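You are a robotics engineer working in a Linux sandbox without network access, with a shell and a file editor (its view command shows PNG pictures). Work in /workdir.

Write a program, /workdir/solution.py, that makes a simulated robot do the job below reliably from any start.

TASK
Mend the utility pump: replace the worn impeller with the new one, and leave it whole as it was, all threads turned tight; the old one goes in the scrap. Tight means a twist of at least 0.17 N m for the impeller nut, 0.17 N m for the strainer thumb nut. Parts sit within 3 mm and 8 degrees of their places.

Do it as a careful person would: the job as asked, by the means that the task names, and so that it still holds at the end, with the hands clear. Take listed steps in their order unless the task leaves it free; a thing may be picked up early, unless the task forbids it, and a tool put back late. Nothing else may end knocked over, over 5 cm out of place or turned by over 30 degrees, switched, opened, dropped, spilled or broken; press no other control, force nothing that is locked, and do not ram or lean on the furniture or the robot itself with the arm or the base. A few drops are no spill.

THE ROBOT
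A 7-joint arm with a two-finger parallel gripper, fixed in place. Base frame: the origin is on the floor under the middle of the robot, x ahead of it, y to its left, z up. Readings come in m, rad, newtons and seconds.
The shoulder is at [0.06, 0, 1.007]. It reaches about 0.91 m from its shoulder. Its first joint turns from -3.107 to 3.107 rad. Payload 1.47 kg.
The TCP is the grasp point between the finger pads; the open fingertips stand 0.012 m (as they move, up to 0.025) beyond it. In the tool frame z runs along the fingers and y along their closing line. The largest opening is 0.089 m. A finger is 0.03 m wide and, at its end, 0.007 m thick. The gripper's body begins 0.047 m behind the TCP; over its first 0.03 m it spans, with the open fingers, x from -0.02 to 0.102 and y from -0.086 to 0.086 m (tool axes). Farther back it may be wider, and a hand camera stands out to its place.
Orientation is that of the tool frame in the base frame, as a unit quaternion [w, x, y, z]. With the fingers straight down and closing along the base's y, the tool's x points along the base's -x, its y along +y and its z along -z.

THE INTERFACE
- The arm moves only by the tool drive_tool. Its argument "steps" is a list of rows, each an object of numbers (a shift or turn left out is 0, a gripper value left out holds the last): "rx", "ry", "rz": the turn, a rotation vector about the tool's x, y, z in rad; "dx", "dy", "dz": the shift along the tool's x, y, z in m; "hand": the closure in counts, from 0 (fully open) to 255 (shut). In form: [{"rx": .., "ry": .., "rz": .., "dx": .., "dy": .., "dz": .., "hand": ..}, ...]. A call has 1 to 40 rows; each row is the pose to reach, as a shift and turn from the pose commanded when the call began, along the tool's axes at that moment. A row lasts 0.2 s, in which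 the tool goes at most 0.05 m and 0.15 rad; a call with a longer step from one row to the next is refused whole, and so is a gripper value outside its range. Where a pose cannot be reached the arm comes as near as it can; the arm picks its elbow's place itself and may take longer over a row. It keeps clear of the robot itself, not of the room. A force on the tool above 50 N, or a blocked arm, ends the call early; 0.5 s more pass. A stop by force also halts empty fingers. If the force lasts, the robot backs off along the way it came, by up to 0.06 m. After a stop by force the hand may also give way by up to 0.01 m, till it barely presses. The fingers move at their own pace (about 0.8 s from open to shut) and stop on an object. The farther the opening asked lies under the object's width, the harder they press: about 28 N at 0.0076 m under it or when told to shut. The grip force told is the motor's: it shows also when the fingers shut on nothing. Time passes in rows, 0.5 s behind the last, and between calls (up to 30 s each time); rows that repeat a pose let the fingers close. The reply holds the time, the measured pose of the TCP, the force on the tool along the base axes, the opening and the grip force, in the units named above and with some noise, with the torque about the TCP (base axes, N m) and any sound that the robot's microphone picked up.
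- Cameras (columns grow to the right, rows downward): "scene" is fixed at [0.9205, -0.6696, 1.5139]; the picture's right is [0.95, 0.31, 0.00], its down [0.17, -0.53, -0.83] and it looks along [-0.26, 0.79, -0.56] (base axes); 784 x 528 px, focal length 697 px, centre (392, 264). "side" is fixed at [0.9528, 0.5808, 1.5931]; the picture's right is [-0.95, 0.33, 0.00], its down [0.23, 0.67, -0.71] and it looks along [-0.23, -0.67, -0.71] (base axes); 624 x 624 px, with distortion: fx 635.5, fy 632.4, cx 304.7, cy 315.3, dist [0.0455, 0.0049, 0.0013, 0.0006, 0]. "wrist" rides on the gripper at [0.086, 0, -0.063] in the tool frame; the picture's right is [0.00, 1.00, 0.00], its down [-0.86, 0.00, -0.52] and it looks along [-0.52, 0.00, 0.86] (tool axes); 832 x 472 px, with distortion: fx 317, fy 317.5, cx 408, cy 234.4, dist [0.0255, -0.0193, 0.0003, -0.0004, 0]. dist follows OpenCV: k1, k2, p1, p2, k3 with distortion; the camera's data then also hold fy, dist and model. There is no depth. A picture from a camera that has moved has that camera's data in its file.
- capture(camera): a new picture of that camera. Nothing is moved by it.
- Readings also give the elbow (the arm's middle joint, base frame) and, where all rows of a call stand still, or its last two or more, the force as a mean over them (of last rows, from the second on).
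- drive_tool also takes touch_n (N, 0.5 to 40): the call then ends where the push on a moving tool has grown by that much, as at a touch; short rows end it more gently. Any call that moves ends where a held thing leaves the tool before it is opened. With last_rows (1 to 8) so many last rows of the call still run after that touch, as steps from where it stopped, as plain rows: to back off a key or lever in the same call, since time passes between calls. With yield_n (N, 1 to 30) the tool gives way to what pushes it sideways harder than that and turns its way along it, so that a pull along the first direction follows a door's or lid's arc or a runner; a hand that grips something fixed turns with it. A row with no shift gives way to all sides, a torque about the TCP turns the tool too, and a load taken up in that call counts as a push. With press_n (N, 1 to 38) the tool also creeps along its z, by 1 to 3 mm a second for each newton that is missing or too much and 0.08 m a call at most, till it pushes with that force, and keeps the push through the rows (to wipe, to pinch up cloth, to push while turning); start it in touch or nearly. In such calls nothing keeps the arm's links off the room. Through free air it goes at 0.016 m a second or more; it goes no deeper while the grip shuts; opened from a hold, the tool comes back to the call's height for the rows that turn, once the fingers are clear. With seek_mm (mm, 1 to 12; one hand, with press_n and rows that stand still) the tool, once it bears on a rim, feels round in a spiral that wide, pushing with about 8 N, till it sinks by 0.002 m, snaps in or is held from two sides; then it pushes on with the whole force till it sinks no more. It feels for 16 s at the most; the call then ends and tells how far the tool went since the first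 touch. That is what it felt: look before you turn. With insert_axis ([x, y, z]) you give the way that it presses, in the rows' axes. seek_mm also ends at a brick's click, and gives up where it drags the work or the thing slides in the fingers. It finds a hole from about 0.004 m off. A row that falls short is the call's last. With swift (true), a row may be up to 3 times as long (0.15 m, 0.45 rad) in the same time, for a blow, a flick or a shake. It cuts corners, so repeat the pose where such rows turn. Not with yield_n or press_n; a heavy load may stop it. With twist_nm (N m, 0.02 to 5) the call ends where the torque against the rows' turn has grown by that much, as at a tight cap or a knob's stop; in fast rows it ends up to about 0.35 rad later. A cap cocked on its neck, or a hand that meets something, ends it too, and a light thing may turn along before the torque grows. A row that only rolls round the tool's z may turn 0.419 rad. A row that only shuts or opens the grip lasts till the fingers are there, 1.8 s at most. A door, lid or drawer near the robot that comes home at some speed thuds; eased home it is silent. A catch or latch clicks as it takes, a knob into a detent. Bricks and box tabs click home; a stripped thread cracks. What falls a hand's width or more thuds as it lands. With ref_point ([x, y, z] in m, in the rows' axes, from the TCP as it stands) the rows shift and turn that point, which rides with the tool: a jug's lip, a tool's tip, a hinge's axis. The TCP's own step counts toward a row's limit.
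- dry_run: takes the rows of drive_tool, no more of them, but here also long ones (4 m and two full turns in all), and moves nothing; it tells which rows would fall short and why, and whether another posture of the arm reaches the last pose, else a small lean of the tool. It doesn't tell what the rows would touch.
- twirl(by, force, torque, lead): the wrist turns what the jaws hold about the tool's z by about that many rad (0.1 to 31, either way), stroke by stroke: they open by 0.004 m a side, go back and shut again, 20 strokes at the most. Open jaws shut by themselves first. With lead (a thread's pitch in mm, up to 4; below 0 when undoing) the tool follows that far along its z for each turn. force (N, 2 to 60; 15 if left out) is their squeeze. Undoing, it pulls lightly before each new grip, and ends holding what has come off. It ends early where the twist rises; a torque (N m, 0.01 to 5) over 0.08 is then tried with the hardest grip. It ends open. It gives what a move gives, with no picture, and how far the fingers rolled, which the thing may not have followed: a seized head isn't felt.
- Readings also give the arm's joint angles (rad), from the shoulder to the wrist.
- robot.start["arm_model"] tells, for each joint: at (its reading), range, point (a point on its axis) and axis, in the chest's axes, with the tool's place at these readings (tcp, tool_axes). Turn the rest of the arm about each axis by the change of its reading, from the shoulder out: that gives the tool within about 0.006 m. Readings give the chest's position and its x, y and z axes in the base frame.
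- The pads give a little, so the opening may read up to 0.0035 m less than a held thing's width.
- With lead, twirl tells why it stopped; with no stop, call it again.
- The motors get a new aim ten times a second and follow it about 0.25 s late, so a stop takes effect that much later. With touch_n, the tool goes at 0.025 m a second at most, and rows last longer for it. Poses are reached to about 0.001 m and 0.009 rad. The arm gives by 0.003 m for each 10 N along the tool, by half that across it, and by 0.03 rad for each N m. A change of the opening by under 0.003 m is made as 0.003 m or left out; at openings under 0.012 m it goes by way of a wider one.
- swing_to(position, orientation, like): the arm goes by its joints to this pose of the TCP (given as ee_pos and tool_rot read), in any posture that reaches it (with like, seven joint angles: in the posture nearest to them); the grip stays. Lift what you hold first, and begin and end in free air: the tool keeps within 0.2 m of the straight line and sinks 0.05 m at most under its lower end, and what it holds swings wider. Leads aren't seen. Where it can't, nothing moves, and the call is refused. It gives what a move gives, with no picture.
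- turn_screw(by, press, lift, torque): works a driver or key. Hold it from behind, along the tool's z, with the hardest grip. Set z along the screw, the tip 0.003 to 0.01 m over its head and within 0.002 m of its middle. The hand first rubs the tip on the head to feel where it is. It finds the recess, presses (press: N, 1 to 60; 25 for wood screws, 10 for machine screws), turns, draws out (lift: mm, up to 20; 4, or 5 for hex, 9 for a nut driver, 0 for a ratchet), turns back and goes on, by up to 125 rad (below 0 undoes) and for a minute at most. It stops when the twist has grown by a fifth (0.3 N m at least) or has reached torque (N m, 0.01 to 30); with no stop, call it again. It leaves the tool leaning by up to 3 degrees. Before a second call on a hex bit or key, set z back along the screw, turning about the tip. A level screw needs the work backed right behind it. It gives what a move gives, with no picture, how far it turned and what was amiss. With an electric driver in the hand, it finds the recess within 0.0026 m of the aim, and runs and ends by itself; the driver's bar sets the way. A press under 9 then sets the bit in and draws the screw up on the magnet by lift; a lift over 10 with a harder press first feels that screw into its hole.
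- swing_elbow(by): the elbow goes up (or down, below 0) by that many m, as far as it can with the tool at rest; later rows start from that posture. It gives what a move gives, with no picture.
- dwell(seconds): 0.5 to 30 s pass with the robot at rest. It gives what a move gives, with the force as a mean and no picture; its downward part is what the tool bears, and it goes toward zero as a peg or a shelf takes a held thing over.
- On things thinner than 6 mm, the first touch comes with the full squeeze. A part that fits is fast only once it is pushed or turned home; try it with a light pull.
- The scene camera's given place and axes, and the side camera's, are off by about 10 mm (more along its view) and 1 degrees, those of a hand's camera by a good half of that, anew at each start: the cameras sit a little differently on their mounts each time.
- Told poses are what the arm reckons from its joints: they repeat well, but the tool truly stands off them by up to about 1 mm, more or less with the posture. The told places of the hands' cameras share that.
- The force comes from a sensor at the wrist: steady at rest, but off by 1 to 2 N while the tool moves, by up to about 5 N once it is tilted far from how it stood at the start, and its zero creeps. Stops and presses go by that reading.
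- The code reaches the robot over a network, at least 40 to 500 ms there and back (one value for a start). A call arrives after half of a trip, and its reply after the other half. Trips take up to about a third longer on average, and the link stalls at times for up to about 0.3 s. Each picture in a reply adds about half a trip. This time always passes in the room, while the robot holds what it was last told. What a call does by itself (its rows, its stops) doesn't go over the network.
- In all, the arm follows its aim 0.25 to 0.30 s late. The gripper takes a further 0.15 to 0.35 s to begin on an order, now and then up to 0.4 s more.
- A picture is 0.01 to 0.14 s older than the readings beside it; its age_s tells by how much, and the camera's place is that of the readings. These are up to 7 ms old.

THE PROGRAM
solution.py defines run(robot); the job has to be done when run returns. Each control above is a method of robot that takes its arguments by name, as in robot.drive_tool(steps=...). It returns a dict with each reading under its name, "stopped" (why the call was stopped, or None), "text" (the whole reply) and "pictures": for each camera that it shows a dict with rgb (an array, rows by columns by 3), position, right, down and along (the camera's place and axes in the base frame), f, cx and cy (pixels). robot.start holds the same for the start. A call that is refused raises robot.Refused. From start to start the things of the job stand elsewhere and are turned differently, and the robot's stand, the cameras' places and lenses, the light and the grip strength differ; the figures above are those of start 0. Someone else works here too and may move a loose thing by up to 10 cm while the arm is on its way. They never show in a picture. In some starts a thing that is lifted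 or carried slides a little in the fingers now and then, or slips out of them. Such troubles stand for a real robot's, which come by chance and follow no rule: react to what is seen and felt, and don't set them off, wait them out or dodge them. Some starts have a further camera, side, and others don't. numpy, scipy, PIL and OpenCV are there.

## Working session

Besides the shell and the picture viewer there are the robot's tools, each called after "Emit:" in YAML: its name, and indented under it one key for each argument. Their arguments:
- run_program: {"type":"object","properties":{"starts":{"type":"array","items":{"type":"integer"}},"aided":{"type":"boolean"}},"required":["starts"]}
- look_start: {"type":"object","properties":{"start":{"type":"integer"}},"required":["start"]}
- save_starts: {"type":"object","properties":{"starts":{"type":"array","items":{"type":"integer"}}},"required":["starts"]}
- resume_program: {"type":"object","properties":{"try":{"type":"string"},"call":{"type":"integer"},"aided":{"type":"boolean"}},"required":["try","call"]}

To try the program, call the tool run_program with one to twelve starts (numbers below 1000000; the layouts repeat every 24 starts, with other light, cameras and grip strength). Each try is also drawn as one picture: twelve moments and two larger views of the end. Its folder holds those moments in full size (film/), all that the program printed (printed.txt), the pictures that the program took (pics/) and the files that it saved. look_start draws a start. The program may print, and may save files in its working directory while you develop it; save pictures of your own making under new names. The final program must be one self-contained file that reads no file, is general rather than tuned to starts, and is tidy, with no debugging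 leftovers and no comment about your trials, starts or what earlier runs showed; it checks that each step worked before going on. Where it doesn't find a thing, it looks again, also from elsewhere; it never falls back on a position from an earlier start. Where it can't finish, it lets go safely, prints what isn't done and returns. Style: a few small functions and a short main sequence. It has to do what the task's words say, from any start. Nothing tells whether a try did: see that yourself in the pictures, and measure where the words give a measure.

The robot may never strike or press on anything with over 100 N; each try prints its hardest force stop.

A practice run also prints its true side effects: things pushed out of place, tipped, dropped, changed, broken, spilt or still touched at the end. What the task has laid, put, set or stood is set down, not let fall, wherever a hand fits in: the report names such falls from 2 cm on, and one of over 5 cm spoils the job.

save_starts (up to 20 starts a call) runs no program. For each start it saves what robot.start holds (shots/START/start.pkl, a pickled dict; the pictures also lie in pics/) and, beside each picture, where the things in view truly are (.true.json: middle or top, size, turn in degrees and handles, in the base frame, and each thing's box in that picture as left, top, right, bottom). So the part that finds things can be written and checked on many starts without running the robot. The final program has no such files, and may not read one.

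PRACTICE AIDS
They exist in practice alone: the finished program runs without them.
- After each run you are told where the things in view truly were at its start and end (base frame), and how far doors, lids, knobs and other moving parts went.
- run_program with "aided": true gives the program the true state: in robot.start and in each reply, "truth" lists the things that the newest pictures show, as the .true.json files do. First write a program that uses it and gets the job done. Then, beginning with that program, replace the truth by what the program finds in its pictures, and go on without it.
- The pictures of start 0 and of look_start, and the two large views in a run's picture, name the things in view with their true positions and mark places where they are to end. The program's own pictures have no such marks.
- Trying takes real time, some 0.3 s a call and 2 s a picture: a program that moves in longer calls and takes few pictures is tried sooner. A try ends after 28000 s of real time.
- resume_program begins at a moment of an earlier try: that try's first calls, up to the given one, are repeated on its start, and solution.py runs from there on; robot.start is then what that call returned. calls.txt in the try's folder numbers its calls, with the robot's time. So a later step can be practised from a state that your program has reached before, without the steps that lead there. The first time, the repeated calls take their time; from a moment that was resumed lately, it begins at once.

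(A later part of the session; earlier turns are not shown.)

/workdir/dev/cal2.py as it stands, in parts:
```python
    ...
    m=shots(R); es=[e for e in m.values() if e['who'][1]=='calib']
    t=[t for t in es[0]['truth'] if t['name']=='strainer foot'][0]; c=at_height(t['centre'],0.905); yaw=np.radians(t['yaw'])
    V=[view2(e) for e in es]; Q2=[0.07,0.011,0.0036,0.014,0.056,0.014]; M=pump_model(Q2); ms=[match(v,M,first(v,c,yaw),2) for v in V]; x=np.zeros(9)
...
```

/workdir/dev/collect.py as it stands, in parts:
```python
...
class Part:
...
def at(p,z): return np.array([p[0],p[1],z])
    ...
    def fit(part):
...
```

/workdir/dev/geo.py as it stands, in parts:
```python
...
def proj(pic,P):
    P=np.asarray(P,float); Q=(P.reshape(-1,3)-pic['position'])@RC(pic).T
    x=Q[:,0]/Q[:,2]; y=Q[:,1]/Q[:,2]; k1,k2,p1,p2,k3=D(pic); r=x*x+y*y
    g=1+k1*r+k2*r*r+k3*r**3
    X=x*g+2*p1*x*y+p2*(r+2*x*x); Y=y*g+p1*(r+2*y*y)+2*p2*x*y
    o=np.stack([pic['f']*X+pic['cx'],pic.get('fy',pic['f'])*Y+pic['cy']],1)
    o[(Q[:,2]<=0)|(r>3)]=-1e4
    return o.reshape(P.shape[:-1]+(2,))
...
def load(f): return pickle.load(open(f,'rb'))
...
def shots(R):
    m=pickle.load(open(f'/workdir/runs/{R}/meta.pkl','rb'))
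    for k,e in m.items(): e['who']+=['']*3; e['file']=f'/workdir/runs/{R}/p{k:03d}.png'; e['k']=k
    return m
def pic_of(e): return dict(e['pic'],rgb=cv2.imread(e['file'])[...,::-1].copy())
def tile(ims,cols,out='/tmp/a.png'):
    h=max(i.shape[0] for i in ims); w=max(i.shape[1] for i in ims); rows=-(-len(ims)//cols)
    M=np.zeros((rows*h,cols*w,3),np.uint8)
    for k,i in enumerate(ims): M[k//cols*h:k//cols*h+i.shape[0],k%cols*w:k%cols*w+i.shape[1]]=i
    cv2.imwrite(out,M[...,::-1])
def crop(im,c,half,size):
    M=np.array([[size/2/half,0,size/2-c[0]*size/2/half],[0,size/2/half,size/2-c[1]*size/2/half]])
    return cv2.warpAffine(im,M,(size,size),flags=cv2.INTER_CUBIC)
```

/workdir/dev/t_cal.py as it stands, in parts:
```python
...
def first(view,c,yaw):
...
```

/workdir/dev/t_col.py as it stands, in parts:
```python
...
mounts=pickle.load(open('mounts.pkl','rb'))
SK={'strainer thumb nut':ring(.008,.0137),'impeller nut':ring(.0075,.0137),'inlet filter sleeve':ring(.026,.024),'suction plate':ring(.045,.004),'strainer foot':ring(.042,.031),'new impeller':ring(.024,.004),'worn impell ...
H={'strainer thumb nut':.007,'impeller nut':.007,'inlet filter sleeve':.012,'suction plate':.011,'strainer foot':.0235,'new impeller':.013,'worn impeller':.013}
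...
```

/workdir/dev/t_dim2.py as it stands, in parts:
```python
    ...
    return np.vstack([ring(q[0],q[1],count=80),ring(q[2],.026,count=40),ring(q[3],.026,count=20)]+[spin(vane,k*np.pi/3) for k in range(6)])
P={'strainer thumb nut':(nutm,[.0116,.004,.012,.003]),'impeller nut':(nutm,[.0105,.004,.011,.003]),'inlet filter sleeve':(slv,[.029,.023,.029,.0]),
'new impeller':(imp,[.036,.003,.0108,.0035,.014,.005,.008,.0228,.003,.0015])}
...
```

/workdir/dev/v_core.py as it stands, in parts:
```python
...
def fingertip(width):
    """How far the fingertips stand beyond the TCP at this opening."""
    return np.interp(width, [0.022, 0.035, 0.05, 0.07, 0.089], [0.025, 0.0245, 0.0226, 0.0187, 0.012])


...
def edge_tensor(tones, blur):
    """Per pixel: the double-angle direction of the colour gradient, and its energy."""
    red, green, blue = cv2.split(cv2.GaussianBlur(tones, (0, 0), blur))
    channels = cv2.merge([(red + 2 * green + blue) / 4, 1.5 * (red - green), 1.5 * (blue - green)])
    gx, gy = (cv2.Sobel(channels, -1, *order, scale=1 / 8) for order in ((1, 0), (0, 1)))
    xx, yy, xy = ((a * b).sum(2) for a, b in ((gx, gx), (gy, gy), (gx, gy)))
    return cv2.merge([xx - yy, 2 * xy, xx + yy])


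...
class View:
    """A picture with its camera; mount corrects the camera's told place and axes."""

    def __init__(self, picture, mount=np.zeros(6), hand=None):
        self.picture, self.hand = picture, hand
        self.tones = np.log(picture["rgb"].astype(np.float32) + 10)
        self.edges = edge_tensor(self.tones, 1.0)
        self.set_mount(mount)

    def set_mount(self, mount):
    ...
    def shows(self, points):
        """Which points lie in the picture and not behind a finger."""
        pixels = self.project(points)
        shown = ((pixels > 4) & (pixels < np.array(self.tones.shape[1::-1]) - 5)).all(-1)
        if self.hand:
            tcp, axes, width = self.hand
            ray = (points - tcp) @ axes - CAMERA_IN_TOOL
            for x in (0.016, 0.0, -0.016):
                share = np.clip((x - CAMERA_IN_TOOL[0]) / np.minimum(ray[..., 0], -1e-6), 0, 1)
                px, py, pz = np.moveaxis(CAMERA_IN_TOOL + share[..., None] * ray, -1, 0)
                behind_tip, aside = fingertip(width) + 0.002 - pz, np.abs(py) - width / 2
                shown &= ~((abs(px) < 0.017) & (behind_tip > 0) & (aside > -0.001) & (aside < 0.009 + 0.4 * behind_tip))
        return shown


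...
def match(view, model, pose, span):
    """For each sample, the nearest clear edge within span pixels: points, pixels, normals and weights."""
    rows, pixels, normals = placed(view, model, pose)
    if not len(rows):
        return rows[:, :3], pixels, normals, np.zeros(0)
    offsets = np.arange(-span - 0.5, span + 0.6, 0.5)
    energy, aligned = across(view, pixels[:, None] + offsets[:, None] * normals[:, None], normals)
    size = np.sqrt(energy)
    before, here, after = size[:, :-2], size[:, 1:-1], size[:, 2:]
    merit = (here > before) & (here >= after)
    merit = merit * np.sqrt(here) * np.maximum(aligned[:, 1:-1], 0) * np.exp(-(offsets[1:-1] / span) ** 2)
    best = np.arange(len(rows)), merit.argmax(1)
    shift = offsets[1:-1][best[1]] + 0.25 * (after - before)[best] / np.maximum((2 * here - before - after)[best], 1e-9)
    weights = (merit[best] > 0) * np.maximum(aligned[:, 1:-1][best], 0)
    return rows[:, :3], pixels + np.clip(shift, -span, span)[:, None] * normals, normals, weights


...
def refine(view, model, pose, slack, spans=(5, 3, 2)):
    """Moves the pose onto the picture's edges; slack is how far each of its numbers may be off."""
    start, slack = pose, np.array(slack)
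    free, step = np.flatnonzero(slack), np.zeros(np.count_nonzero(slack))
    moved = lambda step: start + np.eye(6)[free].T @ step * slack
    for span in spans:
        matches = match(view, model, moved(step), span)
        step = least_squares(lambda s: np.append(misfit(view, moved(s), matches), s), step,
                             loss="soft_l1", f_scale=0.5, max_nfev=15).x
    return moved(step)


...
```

View /tmp/a.png

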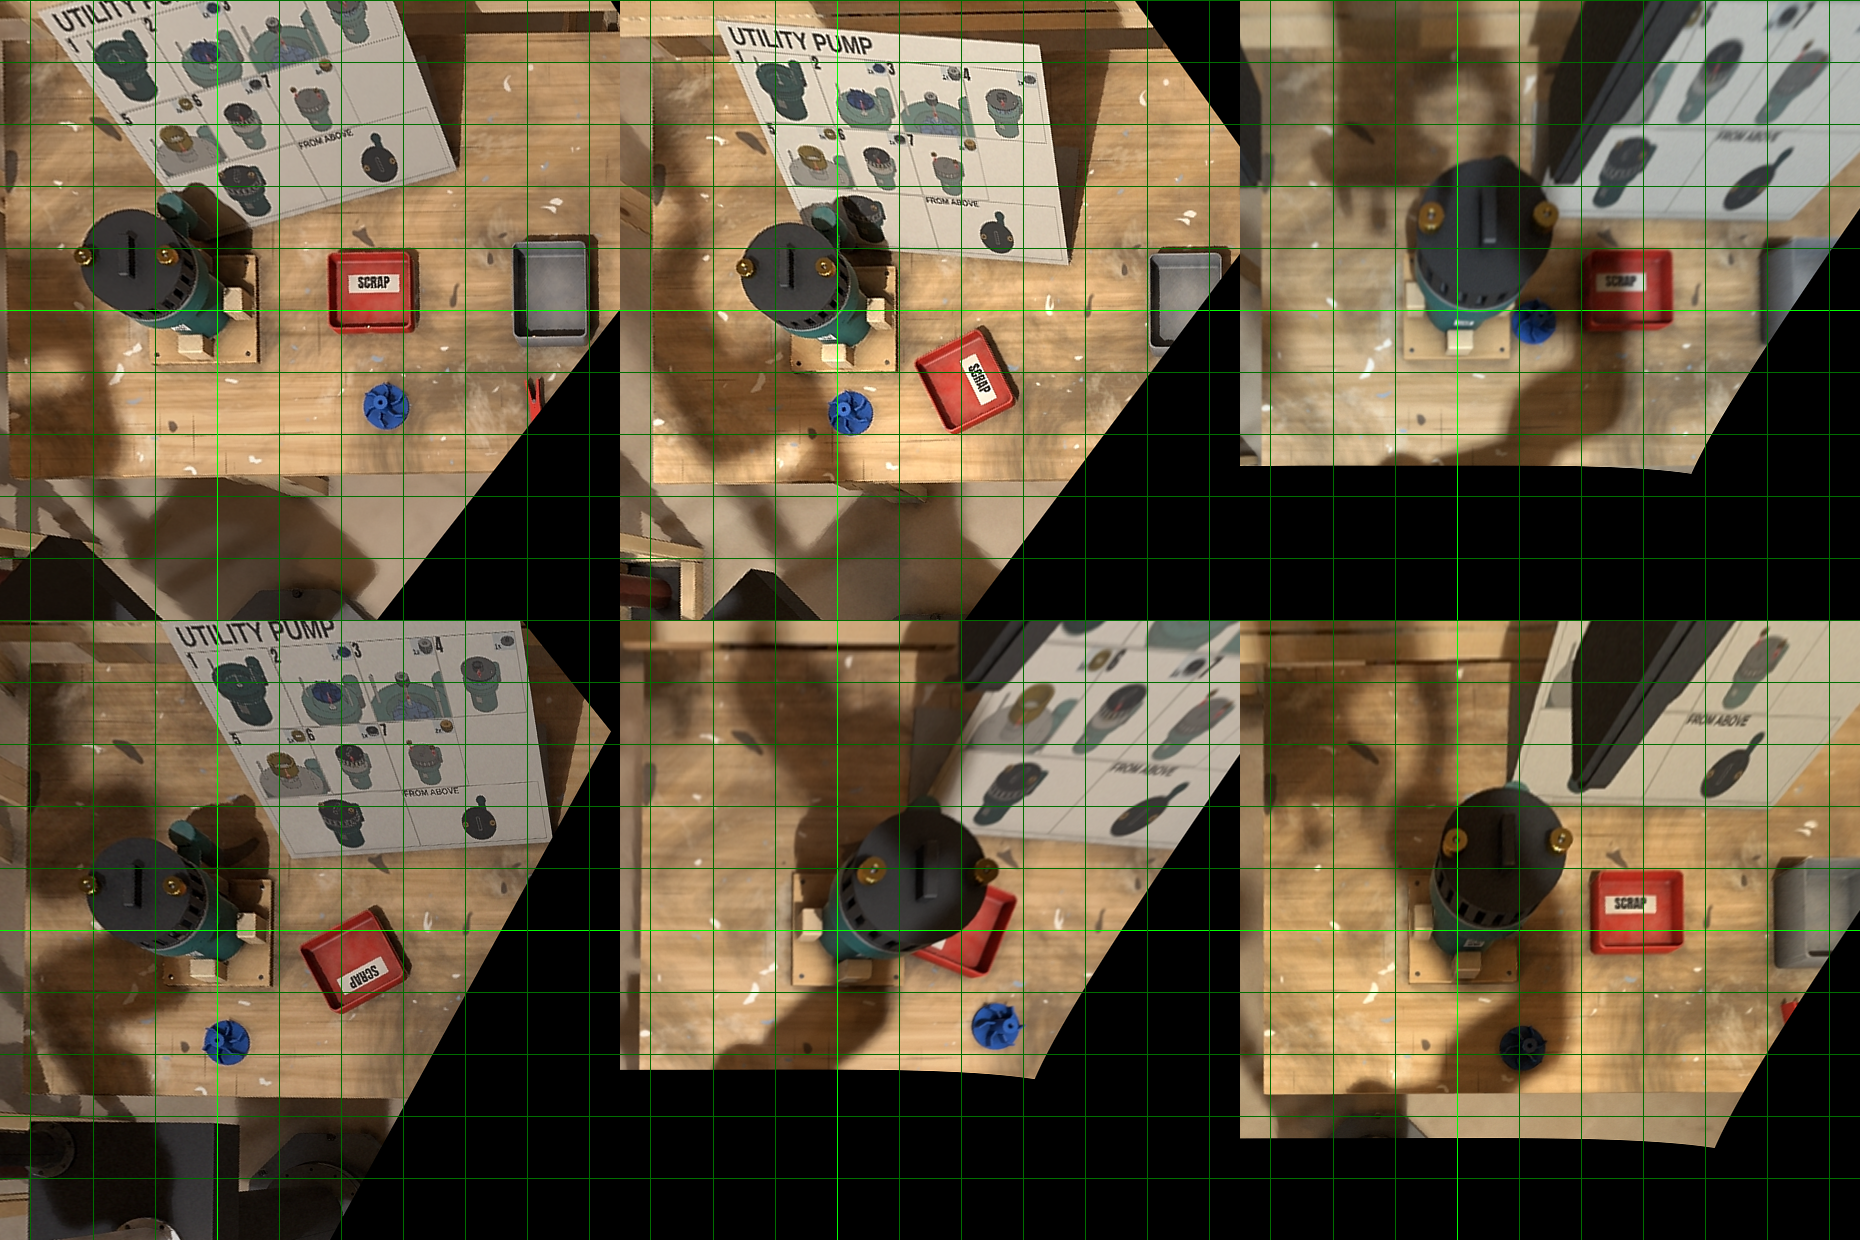

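```bash
cd /workdir/dev; cat > main.py <<'E'
"""Mends the utility pump: strips it, scraps the worn impeller, fits the new one and builds it up again.

Parts are found by fitting their edges to pictures from the wrist camera, which is first calibrated on the pump.
A pose is x, y, z, yaw and a small lean about the base's x and y. A part's origin is the middle of its underside.
The pump's own frame has x to the right along its two studs, y away from the robot and z up from the bench.
"""
from dataclasses import dataclass, field

import cv2
import numpy as np
from scipy.optimize import least_squares
from scipy.spatial.transform import Rotation

UP = np.array([0.0, 0.0, 1.0])
SHOULDER = np.array([0.06, 0.0, 1.007])
WIDE_OPEN = 0.089
USUAL_BENCH_HEIGHT = 0.74   # only aims the first looks; the true height is felt
PUMP_HEIGHT = 0.181
CLEAR_HEIGHT = 0.2          # whatever moves sideways stays this high over the bench
STUD_OFFSET = 0.056
THREAD_LENGTH = 0.006
THREAD_PITCH = 0.001
TIGHT = 0.25                # N m, with a margin over the 0.17 asked for
TRAY_SIZE = np.array([0.122, 0.132])
EDGE_FLOOR = 0.015          # colour gradients weaker than this are grain
GOOD_FIT = 0.4
ATTEMPTS = 6


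class Unfinished(Exception):
    """The job cannot go on."""


class Slipped(Exception):
    """The part is no longer between the fingers."""


# ---------------------------------------------------------------- geometry

def wrap(angle, period=2 * np.pi):
    return (angle + period / 2) % period - period / 2


def heading(angle):
    return np.stack([np.cos(angle), np.sin(angle), 0 * angle], -1)


def at_height(point, z):
    return np.array([point[0], point[1], z])


def apart(a, b):
    """The level distance between points."""
    return np.linalg.norm(a[..., :2] - b[..., :2], axis=-1)


def azimuth(point):
    return np.arctan2(point[1] - SHOULDER[1], point[0] - SHOULDER[0])


def make_pose(position, yaw=0.0):
    return np.array([*position, yaw, 0.0, 0.0])


def turn_of(pose):
    return (Rotation.from_rotvec([pose[4], pose[5], 0]) * Rotation.from_rotvec(pose[3] * UP)).as_matrix()


def on_pose(pose, points):
    return np.asarray(points) @ turn_of(pose).T + pose[:3]


def floor_plan(centre, reach, cell):
    """A level square grid of points around the centre."""
    steps = cell * np.arange(-np.ceil(reach / cell), np.ceil(reach / cell) + 1)
    x, y = np.meshgrid(steps, steps)
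    return np.stack([x, y, 0 * x], -1) + centre[:3]


def peaks(grid, votes, count, spacing):
    votes = votes.copy()
    for _ in range(count):
        if np.isfinite(votes.max()):
            best = grid[np.unravel_index(votes.argmax(), votes.shape)]
            yield best
            votes[apart(grid, best) < spacing] = -np.inf


def fingertip(width):
    """How far the fingertips stand beyond the TCP at this opening."""
    return np.interp(width, [0.022, 0.035, 0.05, 0.07, 0.089], [0.025, 0.0245, 0.0226, 0.0187, 0.012])


# ---------------------------------------------------------------- the parts

def ring(radius, z, x=0.0, wall=0):
    """Edge samples (point, tangent, wall normal); the foot of a wall shows only where it faces the camera."""
    out = heading(np.linspace(0, 2 * np.pi, int(np.clip(4000 * radius, 24, 90)), endpoint=False))
    return np.hstack([radius * out + [x, 0, z], np.cross(UP, out), wall * out])


def ridge(corners, half_width, z, count, yaw=0.0):
    """Edge samples on both sides of a raised strip that runs through the corners."""
    turn = turn_of(make_pose((0, 0, 0), yaw))[:, :2]
    rows = []
    for start, end in zip(corners, corners[1:]):
        along = turn @ np.subtract(end, start) / np.hypot(*np.subtract(end, start))
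        for point in np.linspace(start, end, count + 2)[1:-1] @ turn.T + z * UP:
            rows += [[*(point + side * np.cross(UP, along)), *along, 0, 0, 0] for side in (-half_width, half_width)]
    return np.array(rows)


def at_studs(radius, z):
    return np.vstack([ring(radius, z, x) for x in (-STUD_OFFSET, STUD_OFFSET)])


@dataclass(eq=False)
class Kind:
    rings: list             # edges that look the same at every yaw
    marks: list = ()        # edges that tell the yaw
    period: float = 0.0     # the turn after which the marks repeat
    hold: float = 0.0       # the TCP's height over the underside when it is gripped
    width: float = 0.0      # what the opening reads then
    squeeze: float = 0.02   # how far under that width the fingers are sent
    threaded: bool = False

    def __post_init__(self):
        self.rings, self.edges = np.vstack(self.rings), np.vstack([*self.rings, *self.marks])
        self.radius, self.height = np.hypot(*self.edges[:, :2].T).max(), self.edges[:, 2].max()
        self.opening = self.width + 0.018


HANDLE = ridge([(0, -0.026), (0, 0.026)], 0.0069, 0.047, 12)
VANES = [ridge([(0.0065, 0.013), (0.0087, 0.0225), (0.0029, 0.034)], 0.0016, 0.014, 5, k * np.pi / 3) for k in range(6)]

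THUMB_NUT = Kind([ring(0.0119, 0.014), ring(0.0033, 0.014), ring(0.0111, 0.0034, wall=1)],
                 hold=0.027, width=0.0221, threaded=True)
IMPELLER_NUT = Kind([ring(0.011, 0.014), ring(0.0034, 0.014), ring(0.0105, 0.0039, wall=1)],
                    hold=0.027, width=0.0203, threaded=True)
STRAINER = Kind([ring(0.07, 0.031)], [at_studs(0.0036, 0.031), HANDLE], np.pi, hold=0.058, width=0.0141)
SLEEVE = Kind([ring(0.0292, 0.024), ring(0.0213, 0.024), ring(0.0293, 0, wall=1)],
              hold=0.026, width=0.0568, squeeze=0.005)
PLATE = Kind([ring(0.07, 0.004), ring(0.0207, 0.022), ring(0.0158, 0.022)], [at_studs(0.0036, 0.004)], np.pi,
             hold=0.03, width=0.0387)
IMPELLER = Kind([ring(0.036, 0.0037), ring(0.0109, 0.026), ring(0.0034, 0.026)], VANES, np.pi / 3,
                hold=0.0415, width=0.021)
WHOLE_PUMP = Kind([ring(0.07, 0.165)], [at_studs(0.0119, 0.179), at_studs(0.0033, 0.179)], np.pi)

# What covers the impeller, from the outside in, with each part's seat in the pump's frame.
COVERS = [("left thumb nut", THUMB_NUT, (-STUD_OFFSET, 0, 0.165)),
          ("right thumb nut", THUMB_NUT, (STUD_OFFSET, 0, 0.165)),
          ("strainer foot", STRAINER, (0, 0, 0.134)),
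          ("filter sleeve", SLEEVE, (0, 0, 0.134)),
          ("suction plate", PLATE, (0, 0, 0.13)),
          ("impeller nut", IMPELLER_NUT, (0, 0, 0.14))]
IMPELLER_SEAT = (0, 0, 0.114)

# Round stand-ins (x, y, top, radius) in the pump's frame: the pump, its outlet, its cradle and the chart behind it.
FIXTURES = np.array([(0, 0, PUMP_HEIGHT, 0.072), (0.03, 0.1, 0.14, 0.03), (0, 0, 0.01, 0.115),
                     *((x, 0.18, 0.27, 0.09) for x in np.arange(0.03, 0.55, 0.08))])


@dataclass(eq=False)
class Part:
    name: str
    kind: Kind
    seat: np.ndarray
    pose: np.ndarray            # where it was last seen, or left
    spot: np.ndarray = None     # the place on the bench that is kept free for it

    @property
    def seated(self):
        return apart(self.pose, self.seat) < 0.003 and abs(self.pose[2] - self.seat[2]) < 0.003


# ---------------------------------------------------------------- pictures

def camera_axes(picture):
    return np.array([picture[axis] for axis in ("right", "down", "along")], float).T


def sample(image, pixels):
    pixels = np.asarray(pixels, np.float32)
    return cv2.remap(image, pixels[..., 0], pixels[..., 1], cv2.INTER_LINEAR, borderMode=cv2.BORDER_REPLICATE)


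def edge_tensor(tones):
    """Per pixel: the double-angle direction of the colour gradient, and its energy."""
    red, green, blue = cv2.split(cv2.GaussianBlur(tones, (0, 0), 1.0))
    channels = cv2.merge([(red + 2 * green + blue) / 4, 1.5 * (red - green), 1.5 * (blue - green)])
    gx, gy = (cv2.Sobel(channels, -1, *order, scale=1 / 8) for order in ((1, 0), (0, 1)))
    xx, yy, xy = ((a * b).sum(2) for a, b in ((gx, gx), (gy, gy), (gx, gy)))
    return cv2.merge([xx - yy, 2 * xy, xx + yy])


class View:
    """A picture with its camera; mount corrects the camera's told place and axes."""

    def __init__(self, picture, mount=np.zeros(6), hand=None):
        self.picture, self.hand = picture, hand
        self.tones = np.log(picture["rgb"].astype(np.float32) + 10)
        self.edges = edge_tensor(self.tones)
        self.set_mount(mount)

    def set_mount(self, mount):
        told = camera_axes(self.picture)
        self.eye = self.picture["position"] + told @ mount[:3]
        self.axes = told @ Rotation.from_rotvec(mount[3:]).as_matrix()

    def project(self, points):
        x, y, depth = np.moveaxis((points - self.eye) @ self.axes, -1, 0)
        x, y = (np.clip(value / np.maximum(depth, 1e-3), -1.6, 1.6) for value in (x, y))
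        k1, k2, p1, p2, k3 = self.picture.get("dist", np.zeros(5))
        r2 = x * x + y * y
        gain = 1 + r2 * (k1 + r2 * (k2 + r2 * k3))
        x, y = x * gain + 2 * p1 * x * y + p2 * (r2 + 2 * x * x), y * gain + 2 * p2 * x * y + p1 * (r2 + 2 * y * y)
        f = self.picture["f"]
        return np.stack([f * x + self.picture["cx"], self.picture.get("fy", f) * y + self.picture["cy"]], -1)

    def shows(self, points):
        """Which points lie in the picture and not behind a finger."""
        pixels = self.project(points)
        shown = ((pixels > 4) & (pixels < np.array(self.tones.shape[1::-1]) - 5)).all(-1)
        if self.hand:
            tcp, axes, width = self.hand
            eye, ray = (self.eye - tcp) @ axes, (points - self.eye) @ axes
            for x in (0.016, 0.0, -0.016):
                share = np.clip((x - eye[0]) / np.minimum(ray[..., 0], -1e-6), 0, 1)
                px, py, pz = np.moveaxis(eye + share[..., None] * ray, -1, 0)
                behind, aside = fingertip(width) + 0.002 - pz, np.abs(py) - width / 2
                shown &= ~((abs(px) < 0.017) & (behind > 0) & (aside > -0.001) & (aside < 0.009 + 0.4 * behind))
        return shown

    def colour(self, name, points):
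        """Which points of a grid show in this colour. Wood and greys differ only in warmth, paints also in tint."""
        red, green, blue = cv2.split(sample(cv2.GaussianBlur(self.tones, (0, 0), 1.0), self.project(points)))
        warmth = 0.55 * (red - green) - 0.83 * (blue - green)
        tint = 0.83 * (red - green) + 0.55 * (blue - green)
        tests = {"red": tint > 0.25,
                 "blue": (warmth < -0.1) & (tint < 0.25),
                 "teal": (tint < -0.08) & (abs(warmth) < 0.3),
                 "black": (green < np.median(self.tones[..., 1])) & (abs(warmth) < 0.35) & (abs(tint) < 0.12),
                 "wood": (warmth > 0.15) & (warmth < 0.85) & (abs(tint) < 0.15)}
        return (tests[name] & self.shows(points)).astype(np.float32)


# ---------------------------------------------------------------- fitting edges

def placed(view, edges, pose):
    """The edge samples that show at this pose: their points, their pixels and their normals in the picture."""
    turn, points = turn_of(pose), on_pose(pose, edges[:, :3])
    sight = (view.eye - points) / np.linalg.norm(view.eye - points, axis=1, keepdims=True)
    keep = view.shows(points) & ((edges[:, 6:] @ turn.T * sight).sum(1) >= 0.15 * edges[:, 6:].any(1))
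    pixels = view.project(points[keep])
    tangents = view.project(points[keep] + 1e-4 * edges[keep, 3:6] @ turn.T) - pixels
    normals = tangents[:, ::-1] * [1, -1] / (np.linalg.norm(tangents, axis=1, keepdims=True) + 1e-9)
    return edges[keep, :3], pixels, normals


def match(view, edges, pose, span):
    """For each sample, the nearest clear edge within span pixels: points, pixels, normals and weights."""
    points, pixels, normals = placed(view, edges, pose)
    if not len(points):
        return points, pixels, normals, np.zeros(0)
    offsets = np.arange(-span - 0.5, span + 0.6, 0.5)
    cos2, sin2, energy = cv2.split(sample(view.edges, pixels[:, None] + offsets[:, None] * normals[:, None]))
    nx, ny = normals[:, :1], normals[:, 1:]
    aligned = cos2 * (nx * nx - ny * ny) + sin2 * 2 * nx * ny
    clarity = np.maximum(aligned / (energy + EDGE_FLOOR ** 2), 0)[:, 1:-1]
    size = np.sqrt(np.maximum(energy + aligned, 0))
    before, here, after = size[:, :-2], size[:, 1:-1], size[:, 2:]
    merit = ((here > before) & (here >= after)) * np.sqrt(here) * clarity * np.exp(-(offsets[1:-1] / span) ** 2)
    best = np.arange(len(points)), merit.argmax(1)
    shift = offsets[1:-1][best[1]] + 0.25 * (after - before)[best] / np.maximum((2 * here - before - after)[best], 1e-9)
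    return points, pixels + np.clip(shift, -span, span)[:, None] * normals, normals, (merit[best] > 0) * clarity[best]


def misfit(view, pose, matches):
    points, pixels, normals, weights = matches
    return weights * ((view.project(on_pose(pose, points)) - pixels) * normals).sum(1)


def agreement(view, edges, pose):
    """The share of the visible edges that the picture bears out."""
    matches = match(view, edges, pose, 2)
    weights = matches[3]
    off = misfit(view, pose, matches) / np.maximum(weights, 1e-6)
    return (weights * np.exp(-(off / 1.5) ** 2)).sum() / max(len(weights), 0.4 * len(edges))


def settle(residuals, start):
    """Robust least squares; the numbers are scaled so that 1 is a likely size for each."""
    return least_squares(lambda x: np.append(residuals(x), x), start, loss="soft_l1", f_scale=0.5, max_nfev=25).x


def refine(view, edges, pose, slack, spans=(4, 3, 2)):
    """Moves the pose onto the picture's edges; slack is how far each of its numbers may be off."""
    ways = np.diag(slack)[np.flatnonzero(slack)]
    step = np.zeros(len(ways))
    for span in spans:
        matches = match(view, edges, pose + step @ ways, span)
        step = settle(lambda x: misfit(view, pose + x @ ways, matches), step)
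    return pose + step @ ways


def ring_votes(view, rings, centre, reach):
    """A grid around the centre, and how well the rings fit the picture at each of its points."""
    cell = max(np.linalg.norm(view.eye - centre[:3]) / view.picture["f"], reach / 250)
    half = int(np.hypot(*rings[:, :2].T).max() / cell) + 2
    grid = floor_plan(centre, reach + half * cell, cell)
    rings = rings[rings[:, 6:] @ (view.eye - centre[:3]) >= 0]
    votes, seen = np.zeros((2, *grid.shape[:2]), np.float32)
    for z in np.unique(rings[:, 2]):
        tensor = edge_tensor(sample(view.tones, view.project(grid + z * UP)))
        shown = view.shows(grid + z * UP).astype(np.float32)
        kernels = np.zeros((3, 2 * half + 1, 2 * half + 1), np.float32)
        x, y, _, tx, ty = rings[rings[:, 2] == z, :5].T
        cells = np.rint(y / cell).astype(int) + half, np.rint(x / cell).astype(int) + half
        for kernel, value in zip(kernels, (ty * ty - tx * tx, -2 * tx * ty, 1)):
            np.add.at(kernel, cells, value)
        scale = shown / (tensor[..., 2] + (1.5 * EDGE_FLOOR) ** 2)
        votes += sum(cv2.filter2D(tensor[..., k] * scale, -1, kernels[k]) for k in (0, 1))
        seen += cv2.filter2D(shown, -1, kernels[2])
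    inner = slice(half, -half), slice(half, -half)
    return grid[inner], (votes / np.maximum(seen, 0.6 * len(rings)))[inner]


def fit_kind(view, kind, pose, height_slack=0.0):
    """Centres a part's model on the picture and turns it to match: the agreement and the pose."""
    pose = refine(view, kind.rings, pose, [0.003, 0.003, height_slack, 0, 0, 0])
    if kind.period:
        turned = [pose + make_pose((0, 0, 0), turn) for turn in np.arange(-kind.period / 2, kind.period / 2, 0.025)]
        pose = max(turned, key=lambda pose: agreement(view, kind.edges[len(kind.rings):], pose))
        pose = refine(view, kind.edges, pose, [0.003, 0.003, height_slack, 0.03, 0, 0])
    return agreement(view, kind.edges, pose), pose


def find(view, kind, near, reach, others=()):
    """The pose of such a part at the height of near and within reach of it, or None; others are known things."""
    grid, votes = ring_votes(view, kind.rings, near, reach)
    for other in others:
        votes[apart(grid, other) < other[3]] = -np.inf
    fits = [fit_kind(view, kind, make_pose(point, near[3])) for point in peaks(grid, votes, 4, 0.006)]
    score, pose = max(fits, key=lambda fit: fit[0], default=(0, None))
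    return pose if score > GOOD_FIT else None


def find_pump(view, near, reach):
    """The pose of the whole pump, at whatever height it shows, or None."""
    best = []
    for rise in np.arange(-0.04, 0.041, 0.004):
        grid, votes = ring_votes(view, WHOLE_PUMP.rings * [1, 1, 0, 1, 1, 1, 1, 1, 1],
                                 near[:3] + (rise + WHOLE_PUMP.rings[0, 2]) * UP, reach)
        best.append((votes.max(), *next(peaks(grid, votes, 1, reach))[:2], near[2] + rise))
    fits = [fit_kind(view, WHOLE_PUMP, make_pose(point, near[3]), 0.01) for _, *point in sorted(best)[-3:]]
    score, pose = max(fits, key=lambda fit: fit[0])
    return pose if score > GOOD_FIT else None


def pump_guesses(pictures):
    """Places where the fixed cameras show a black top over a teal body, the likeliest first."""
    grid = floor_plan(at_height(SHOULDER, USUAL_BENCH_HEIGHT), 0.75, 0.01)
    guesses = []
    for view in (View(picture) for name, picture in pictures.items() if name != "wrist"):
        facing = np.arctan2(view.eye[1] - grid[..., 1], view.eye[0] - grid[..., 0])
        top = [view.colour("black", grid + 0.04 * heading(angle) + 0.165 * UP) for angle in np.arange(0, 6, 0.7)]
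        body = [view.colour("teal", grid + radius * heading(facing + angle) + z * UP)
                for radius, z in ((0.069, 0.115), (0.05, 0.075)) for angle in (-1, -0.5, 0, 0.5, 1)]
        votes = cv2.GaussianBlur(np.mean(top, 0) * np.mean(body, 0), (0, 0), 1.0) * (apart(grid, SHOULDER) < 0.75)
        guesses += [(votes[apart(grid, point) < 0.001].max(), *point) for point in peaks(grid, votes, 2, 0.15)]
    return [np.array(point) for score, *point in sorted(guesses, reverse=True) if score > 0.03]


def find_blue(view, near, reach):
    """The middle of the impeller-sized blue patch near a point, or None."""
    grid = floor_plan(near + 0.008 * UP, reach, 0.002)
    share = cv2.blur(view.colour("blue", grid), (27, 27))
    return at_height(next(peaks(grid, share, 1, reach)), near[2]) if share.max() > 0.3 else None


def find_tray(view, near, reach):
    """The middle of the largest red patch near a point, or None, and whether it shows the tray's whole outline."""
    cell = 0.002
    grid = floor_plan(near + 0.022 * UP, reach, cell)
    red = cv2.morphologyEx(view.colour("red", grid).astype(np.uint8), cv2.MORPH_CLOSE, np.ones((5, 5), np.uint8))
    outlines = [cv2.convexHull(line) for line in cv2.findContours(red, cv2.RETR_EXTERNAL, cv2.CHAIN_APPROX_SIMPLE)[0]]
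    outline = max(outlines, key=cv2.contourArea, default=None)
    if outline is None or cv2.contourArea(outline) * cell ** 2 < 0.2 * TRAY_SIZE.prod():
        return None, False
    middle, sides, _ = cv2.minAreaRect(outline)
    return at_height(grid[0, 0, :2] + cell * np.array(middle), near[2]), abs(cell * np.sort(sides) - TRAY_SIZE).max() < 0.015


E
cat > t_guess.py <<'E'
import json,time
from geo import *
from main import *
np.set_printoptions(precision=3,suppress=True,linewidth=200)
for s in range(24):
    S=load(f'/workdir/shots/{s}/start.pkl')
    T=json.load(open(glob.glob(f'/workdir/shots/{s}/pics/*scene*.true.json')[0])); T=T if isinstance(T,list) else T.get('things',T)
    c=np.array([t for t in T if t['name']=='strainer foot'][0]['centre']); t0=time.time()
    print(s,[np.array([apart(g,c) for g in pump_guesses({k:S['pictures'][k] for k in ks})]) for ks in (['scene'],['side'],['scene','side'])],'%.1f'%(time.time()-t0))
E
python3 t_guess.py
```

```text
0 [array([0.037, 0.165]), array([0.011]), array([0.037, 0.011, 0.165])] 0.5
1 [array([0.01 , 0.192]), array([0.014, 0.175]), array([0.01 , 0.014, 0.192, 0.175])] 0.5
2 [array([0.028, 0.305]), array([0.014, 0.178]), array([0.014, 0.028, 0.178, 0.305])] 0.5
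3 [array([0.03]), array([0.022]), array([0.022, 0.03 ])] 0.5
4 [array([0.022, 0.172]), array([0.043]), array([0.022, 0.043, 0.172])] 0.4
5 [array([0.097, 0.07 ]), array([0.028]), array([0.028, 0.097, 0.07 ])] 0.5
6 [array([0.02 , 1.012]), array([0.032, 0.216]), array([0.02 , 0.032, 1.012, 0.216])] 0.4
7 [array([0.01 , 0.143]), array([0.014, 0.149]), array([0.014, 0.01 , 0.143, 0.149])] 0.5
8 [array([0.005]), array([0.018, 0.183]), array([0.018, 0.005, 0.183])] 0.5
9 [array([0.012, 0.204]), array([0.025]), array([0.012, 0.025, 0.204])] 0.5
10 [array([0.016, 0.144]), array([0.017, 0.18 ]), array([0.016, 0.017, 0.18 , 0.144])] 0.5
11 [array([0.021]), array([0.032]), array([0.021, 0.032])] 0.4
12 [array([0.039]), array([0.023]), array([0.023, 0.039])] 0.4
13 [array([0.032]), array([0.014]), array([0.032, 0.014])] 0.5
14 [array([0.002]), array([0.02 , 0.165]), array([0.002, 0.02 , 0.165])] 0.5
15 [array([0.031]), array([0.008, 0.177]), array([0.031, 0.008, 0.177])] 0.4
16 [array([0.014]), array([0.]), array([0.014, 0.   ])] 0.5
17 [array([0.02 , 0.284]), array([0.01 , 0.248]), array([0.02 , 0.01 , 0.248, 0.284])] 0.4
18 [array([0.054, 0.219]), array([0.014, 0.186]), array([0.014, 0.054, 0.186, 0.219])] 0.5
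19 [array([0.062, 0.208]), array([0.011]), array([0.062, 0.011, 0.208])] 0.4
20 [array([0.008, 0.223]), array([0.028, 0.164]), array([0.008, 0.028, 0.164, 0.223])] 0.4
21 [array([0.043, 0.173]), array([0.022, 0.172]), array([0.043, 0.022, 0.173, 0.172])] 0.4
22 [array([0.022, 0.197]), array([0.027, 0.147]), array([0.022, 0.027, 0.147, 0.197])] 0.4
23 [array([0.02]), array([0.02 , 0.202]), array([0.02 , 0.02 , 0.202])] 0.5
```

```bash
cd /workdir/dev; cat > tl.py <<'E'
import time
from geo import *
from main import *
np.set_printoptions(precision=2,suppress=True,linewidth=200)
T0=Rotation.from_rotvec(np.radians([-24.43,-24.43,87.53])).as_matrix()
def hand_of(e):
    r=e['read']; w,*x=r['tool_rot']; return np.array(r['ee_pos']),Rotation.from_quat([*x,w]).as_matrix(),r['grip_width']
def view2(e,mount=np.zeros(6)):
    p=pic_of(e); tcp,ax,w=hand_of(e); p['position']=tcp+camera_axes(p)@T0.T@np.array([.0862,0,-.0631]); return View(p,mount,(tcp,ax,w))
mounts=load('/workdir/dev/mounts2.pkl')
KIND={'strainer thumb nut':THUMB_NUT,'impeller nut':IMPELLER_NUT,'inlet filter sleeve':SLEEVE,'suction plate':PLATE,'strainer foot':STRAINER,'new impeller':IMPELLER,'worn impeller':IMPELLER}
def tpose(t): return make_pose(np.array(t['centre'])-KIND[t['name']].height/2*UP,np.radians(t['yaw']))
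def overlay(view,edges,pose,size=300,half=None):
    rows,px,n=placed(view,edges,pose)
    c=view.project(pose[:3]) if not len(px) else (px.min(0)+px.max(0))/2
    half=half or (max(np.ptp(px,axis=0).max()*0.7,25) if len(px) else 100)
    im=crop(view.picture['rgb'],c,half,size); im=(255*(im/max(np.percentile(im,99),40)).clip(0,1)**0.7).astype(np.uint8)
    for p in (px-c)*size/2/half+size/2: cv2.circle(im,(int(p[0]*8),int(p[1]*8)),8,(0,255,0),-1,cv2.LINE_AA,3)
    return im
E
cat > t_find.py <<'E'
from tl import *
import collections
res=collections.defaultdict(list); bad=[]; t0=time.time()
for R in mounts:
    for e in shots(R).values():
        if e['who'][1] not in ('take','put') : continue
        v=view2(e,mounts[R]); z=v.hand[0][2]
        things=[t for t in e['truth'] if t['name'] in KIND and t['centre'][2]<0.8]
        for t in things:
            k=KIND[t['name']]; p=tpose(t)
            if apart(p,v.hand[0])>0.13 or v.shows(on_pose(p,k.rings[:,:3])).mean()<0.6: continue
            near=p+[*np.random.uniform(-.08,.08,2),0,np.random.uniform(-.4,.4),0,0]
            grid,votes=ring_votes(v,k.rings,near,0.13)
            for o in things:
                if o is not t: votes[apart(grid,tpose(o))<KIND[o['name']].radius]=-np.inf
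            fits=[fit_kind(v,k,make_pose(q,near[3])) for q in peaks(grid,votes,4,0.006)]
            good=[f for f in fits if apart(f[1],p)<0.003]; false=[f for f in fits if apart(f[1],p)>=0.003]
            g=max(good,key=lambda f:f[0],default=(0,p)); f=max(false,key=lambda f:f[0],default=(0,p))
            res[t['name'],z>0.9].append((g[0],f[0],apart(g[1],p)*1e3,abs(np.degrees(wrap(g[1][3]-p[3],k.period))) if k.period else 0))
            if g[0]<0.45: bad.append(overlay(v,k.edges,g[1],230)); print('low',R,e['k'],t['name'],'%.2f'%g[0])
            if f[0]>0.36: bad.append(overlay(v,k.edges,f[1],230)); print('false',R,e['k'],t['name'],'%.2f'%f[0],'true %.2f'%g[0],'off %.3f'%apart(f[1],p))
for k,L in sorted(res.items()):
    L=np.array(L); print(k,len(L),'true',np.percentile(L[:,0],[0,10,50]),'false',np.percentile(L[:,1],[50,90,100]),'err',np.percentile(L[:,2],[50,100]),'yaw',L[:,3].max().round(1))
print(time.time()-t0)
tile(bad[:40],8)
E
python3 t_find.py
```

```text
false 011_start2 154 strainer thumb nut 0.36 true 0.87 off 0.063
false 011_start2 157 strainer thumb nut 0.37 true 0.75 off 0.019
false 011_start2 177 strainer thumb nut 0.36 true 0.70 off 0.006
false 011_start2 224 inlet filter sleeve 0.39 true 0.73 off 0.009
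false 011_start2 268 strainer thumb nut 0.39 true 0.75 off 0.228
false 011_start5 80 strainer foot 0.39 true 0.88 off 0.006
false 011_start5 153 strainer thumb nut 0.38 true 0.67 off 0.141
false 011_start5 153 strainer thumb nut 0.45 true 0.79 off 0.008
false 011_start5 159 strainer thumb nut 0.38 true 0.69 off 0.126
false 011_start5 175 suction plate 0.42 true 0.82 off 0.006
false 011_start5 181 impeller nut 0.36 true 0.70 off 0.006
false 011_start5 199 suction plate 0.38 true 0.93 off 0.005
false 011_start5 221 inlet filter sleeve 0.39 true 0.83 off 0.008
false 011_start5 221 strainer thumb nut 0.41 true 0.71 off 0.155
false 011_start5 246 strainer foot 0.39 true 0.85 off 0.004
false 011_start5 266 strainer thumb nut 0.42 true 0.75 off 0.151
false 011_start5 266 strainer thumb nut 0.42 true 0.74 off 0.123
false 011_start5 275 strainer thumb nut 0.45 true 0.72 off 0.176
false 011_start5 281 strainer thumb nut 0.41 true 0.71 off 0.007
false 011_start5 305 strainer thumb nut 0.37 true 0.76 off 0.006
false 011_start16 76 strainer foot 0.37 true 0.87 off 0.005
false 011_start16 149 impeller nut 0.39 true 0.69 off 0.122
low 011_start16 155 new impeller 0.00
false 011_start16 155 new impeller 0.78 true 0.00 off 0.013
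false 011_start16 183 strainer thumb nut 0.41 true 0.84 off 0.008
false 011_start16 204 suction plate 0.36 true 0.92 off 0.007
false 011_start16 226 inlet filter sleeve 0.37 true 0.82 off 0.007
false 011_start7 172 impeller nut 0.39 true 0.63 off 0.004
false 011_start7 218 inlet filter sleeve 0.40 true 0.74 off 0.009
false 011_start7 218 strainer thumb nut 0.37 true 0.71 off 0.003
false 011_start7 218 strainer thumb nut 0.39 true 0.71 off 0.200
false 011_start7 262 strainer thumb nut 0.41 true 0.72 off 0.009
false 011_start7 286 strainer thumb nut 0.36 true 0.74 off 0.010
('impeller nut', np.False_) 14 true [0.56 0.65 0.69] false [0.3  0.33 0.36] err [0.88 1.68] yaw 0.0
('impeller nut', np.True_) 5 true [0.63 0.65 0.74] false [0.35 0.39 0.39] err [0.46 1.83] yaw 0.0
('inlet filter sleeve', np.False_) 12 true [0.47 0.52 0.63] false [0.31 0.35 0.36] err [1.15 1.66] yaw 0.0
('inlet filter sleeve', np.True_) 5 true [0.73 0.74 0.82] false [0.39 0.4  0.4 ] err [1.29 1.41] yaw 0.0
('new impeller', np.False_) 13 true [0.   0.55 0.68] false [0.23 0.27 0.78] err [0.76 1.54] yaw 0.4
('new impeller', np.True_) 5 true [0.65 0.68 0.72] false [0.24 0.28 0.29] err [0.73 0.99] yaw 0.6
('strainer foot', np.False_) 12 true [0.65 0.7  0.81] false [0.33 0.39 0.39] err [0.53 0.78] yaw 0.7
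('strainer foot', np.True_) 4 true [0.77 0.8  0.87] false [0.27 0.33 0.34] err [0.78 0.87] yaw 0.6
('strainer thumb nut', np.False_) 53 true [0.62 0.65 0.72] false [0.3  0.36 0.41] err [0.77 1.53] yaw 0.0
('strainer thumb nut', np.True_) 25 true [0.67 0.7  0.75] false [0.36 0.42 0.45] err [1.11 2.09] yaw 0.0
('suction plate', np.False_) 15 true [0.68 0.69 0.78] false [0.3  0.34 0.34] err [0.7  1.55] yaw 0.6
('suction plate', np.True_) 5 true [0.8  0.8  0.88] false [0.36 0.4  0.42] err [0.91 1.45] yaw 0.2
('worn impeller', np.False_) 2 true [0.6  0.61 0.64] false [0.21 0.22 0.22] err [1.2  1.54] yaw 0.3
('worn impeller', np.True_) 1 true [0.72 0.72 0.72] false [0.24 0.24 0.24] err [1.08 1.08] yaw 0.1
46.96763277053833
```

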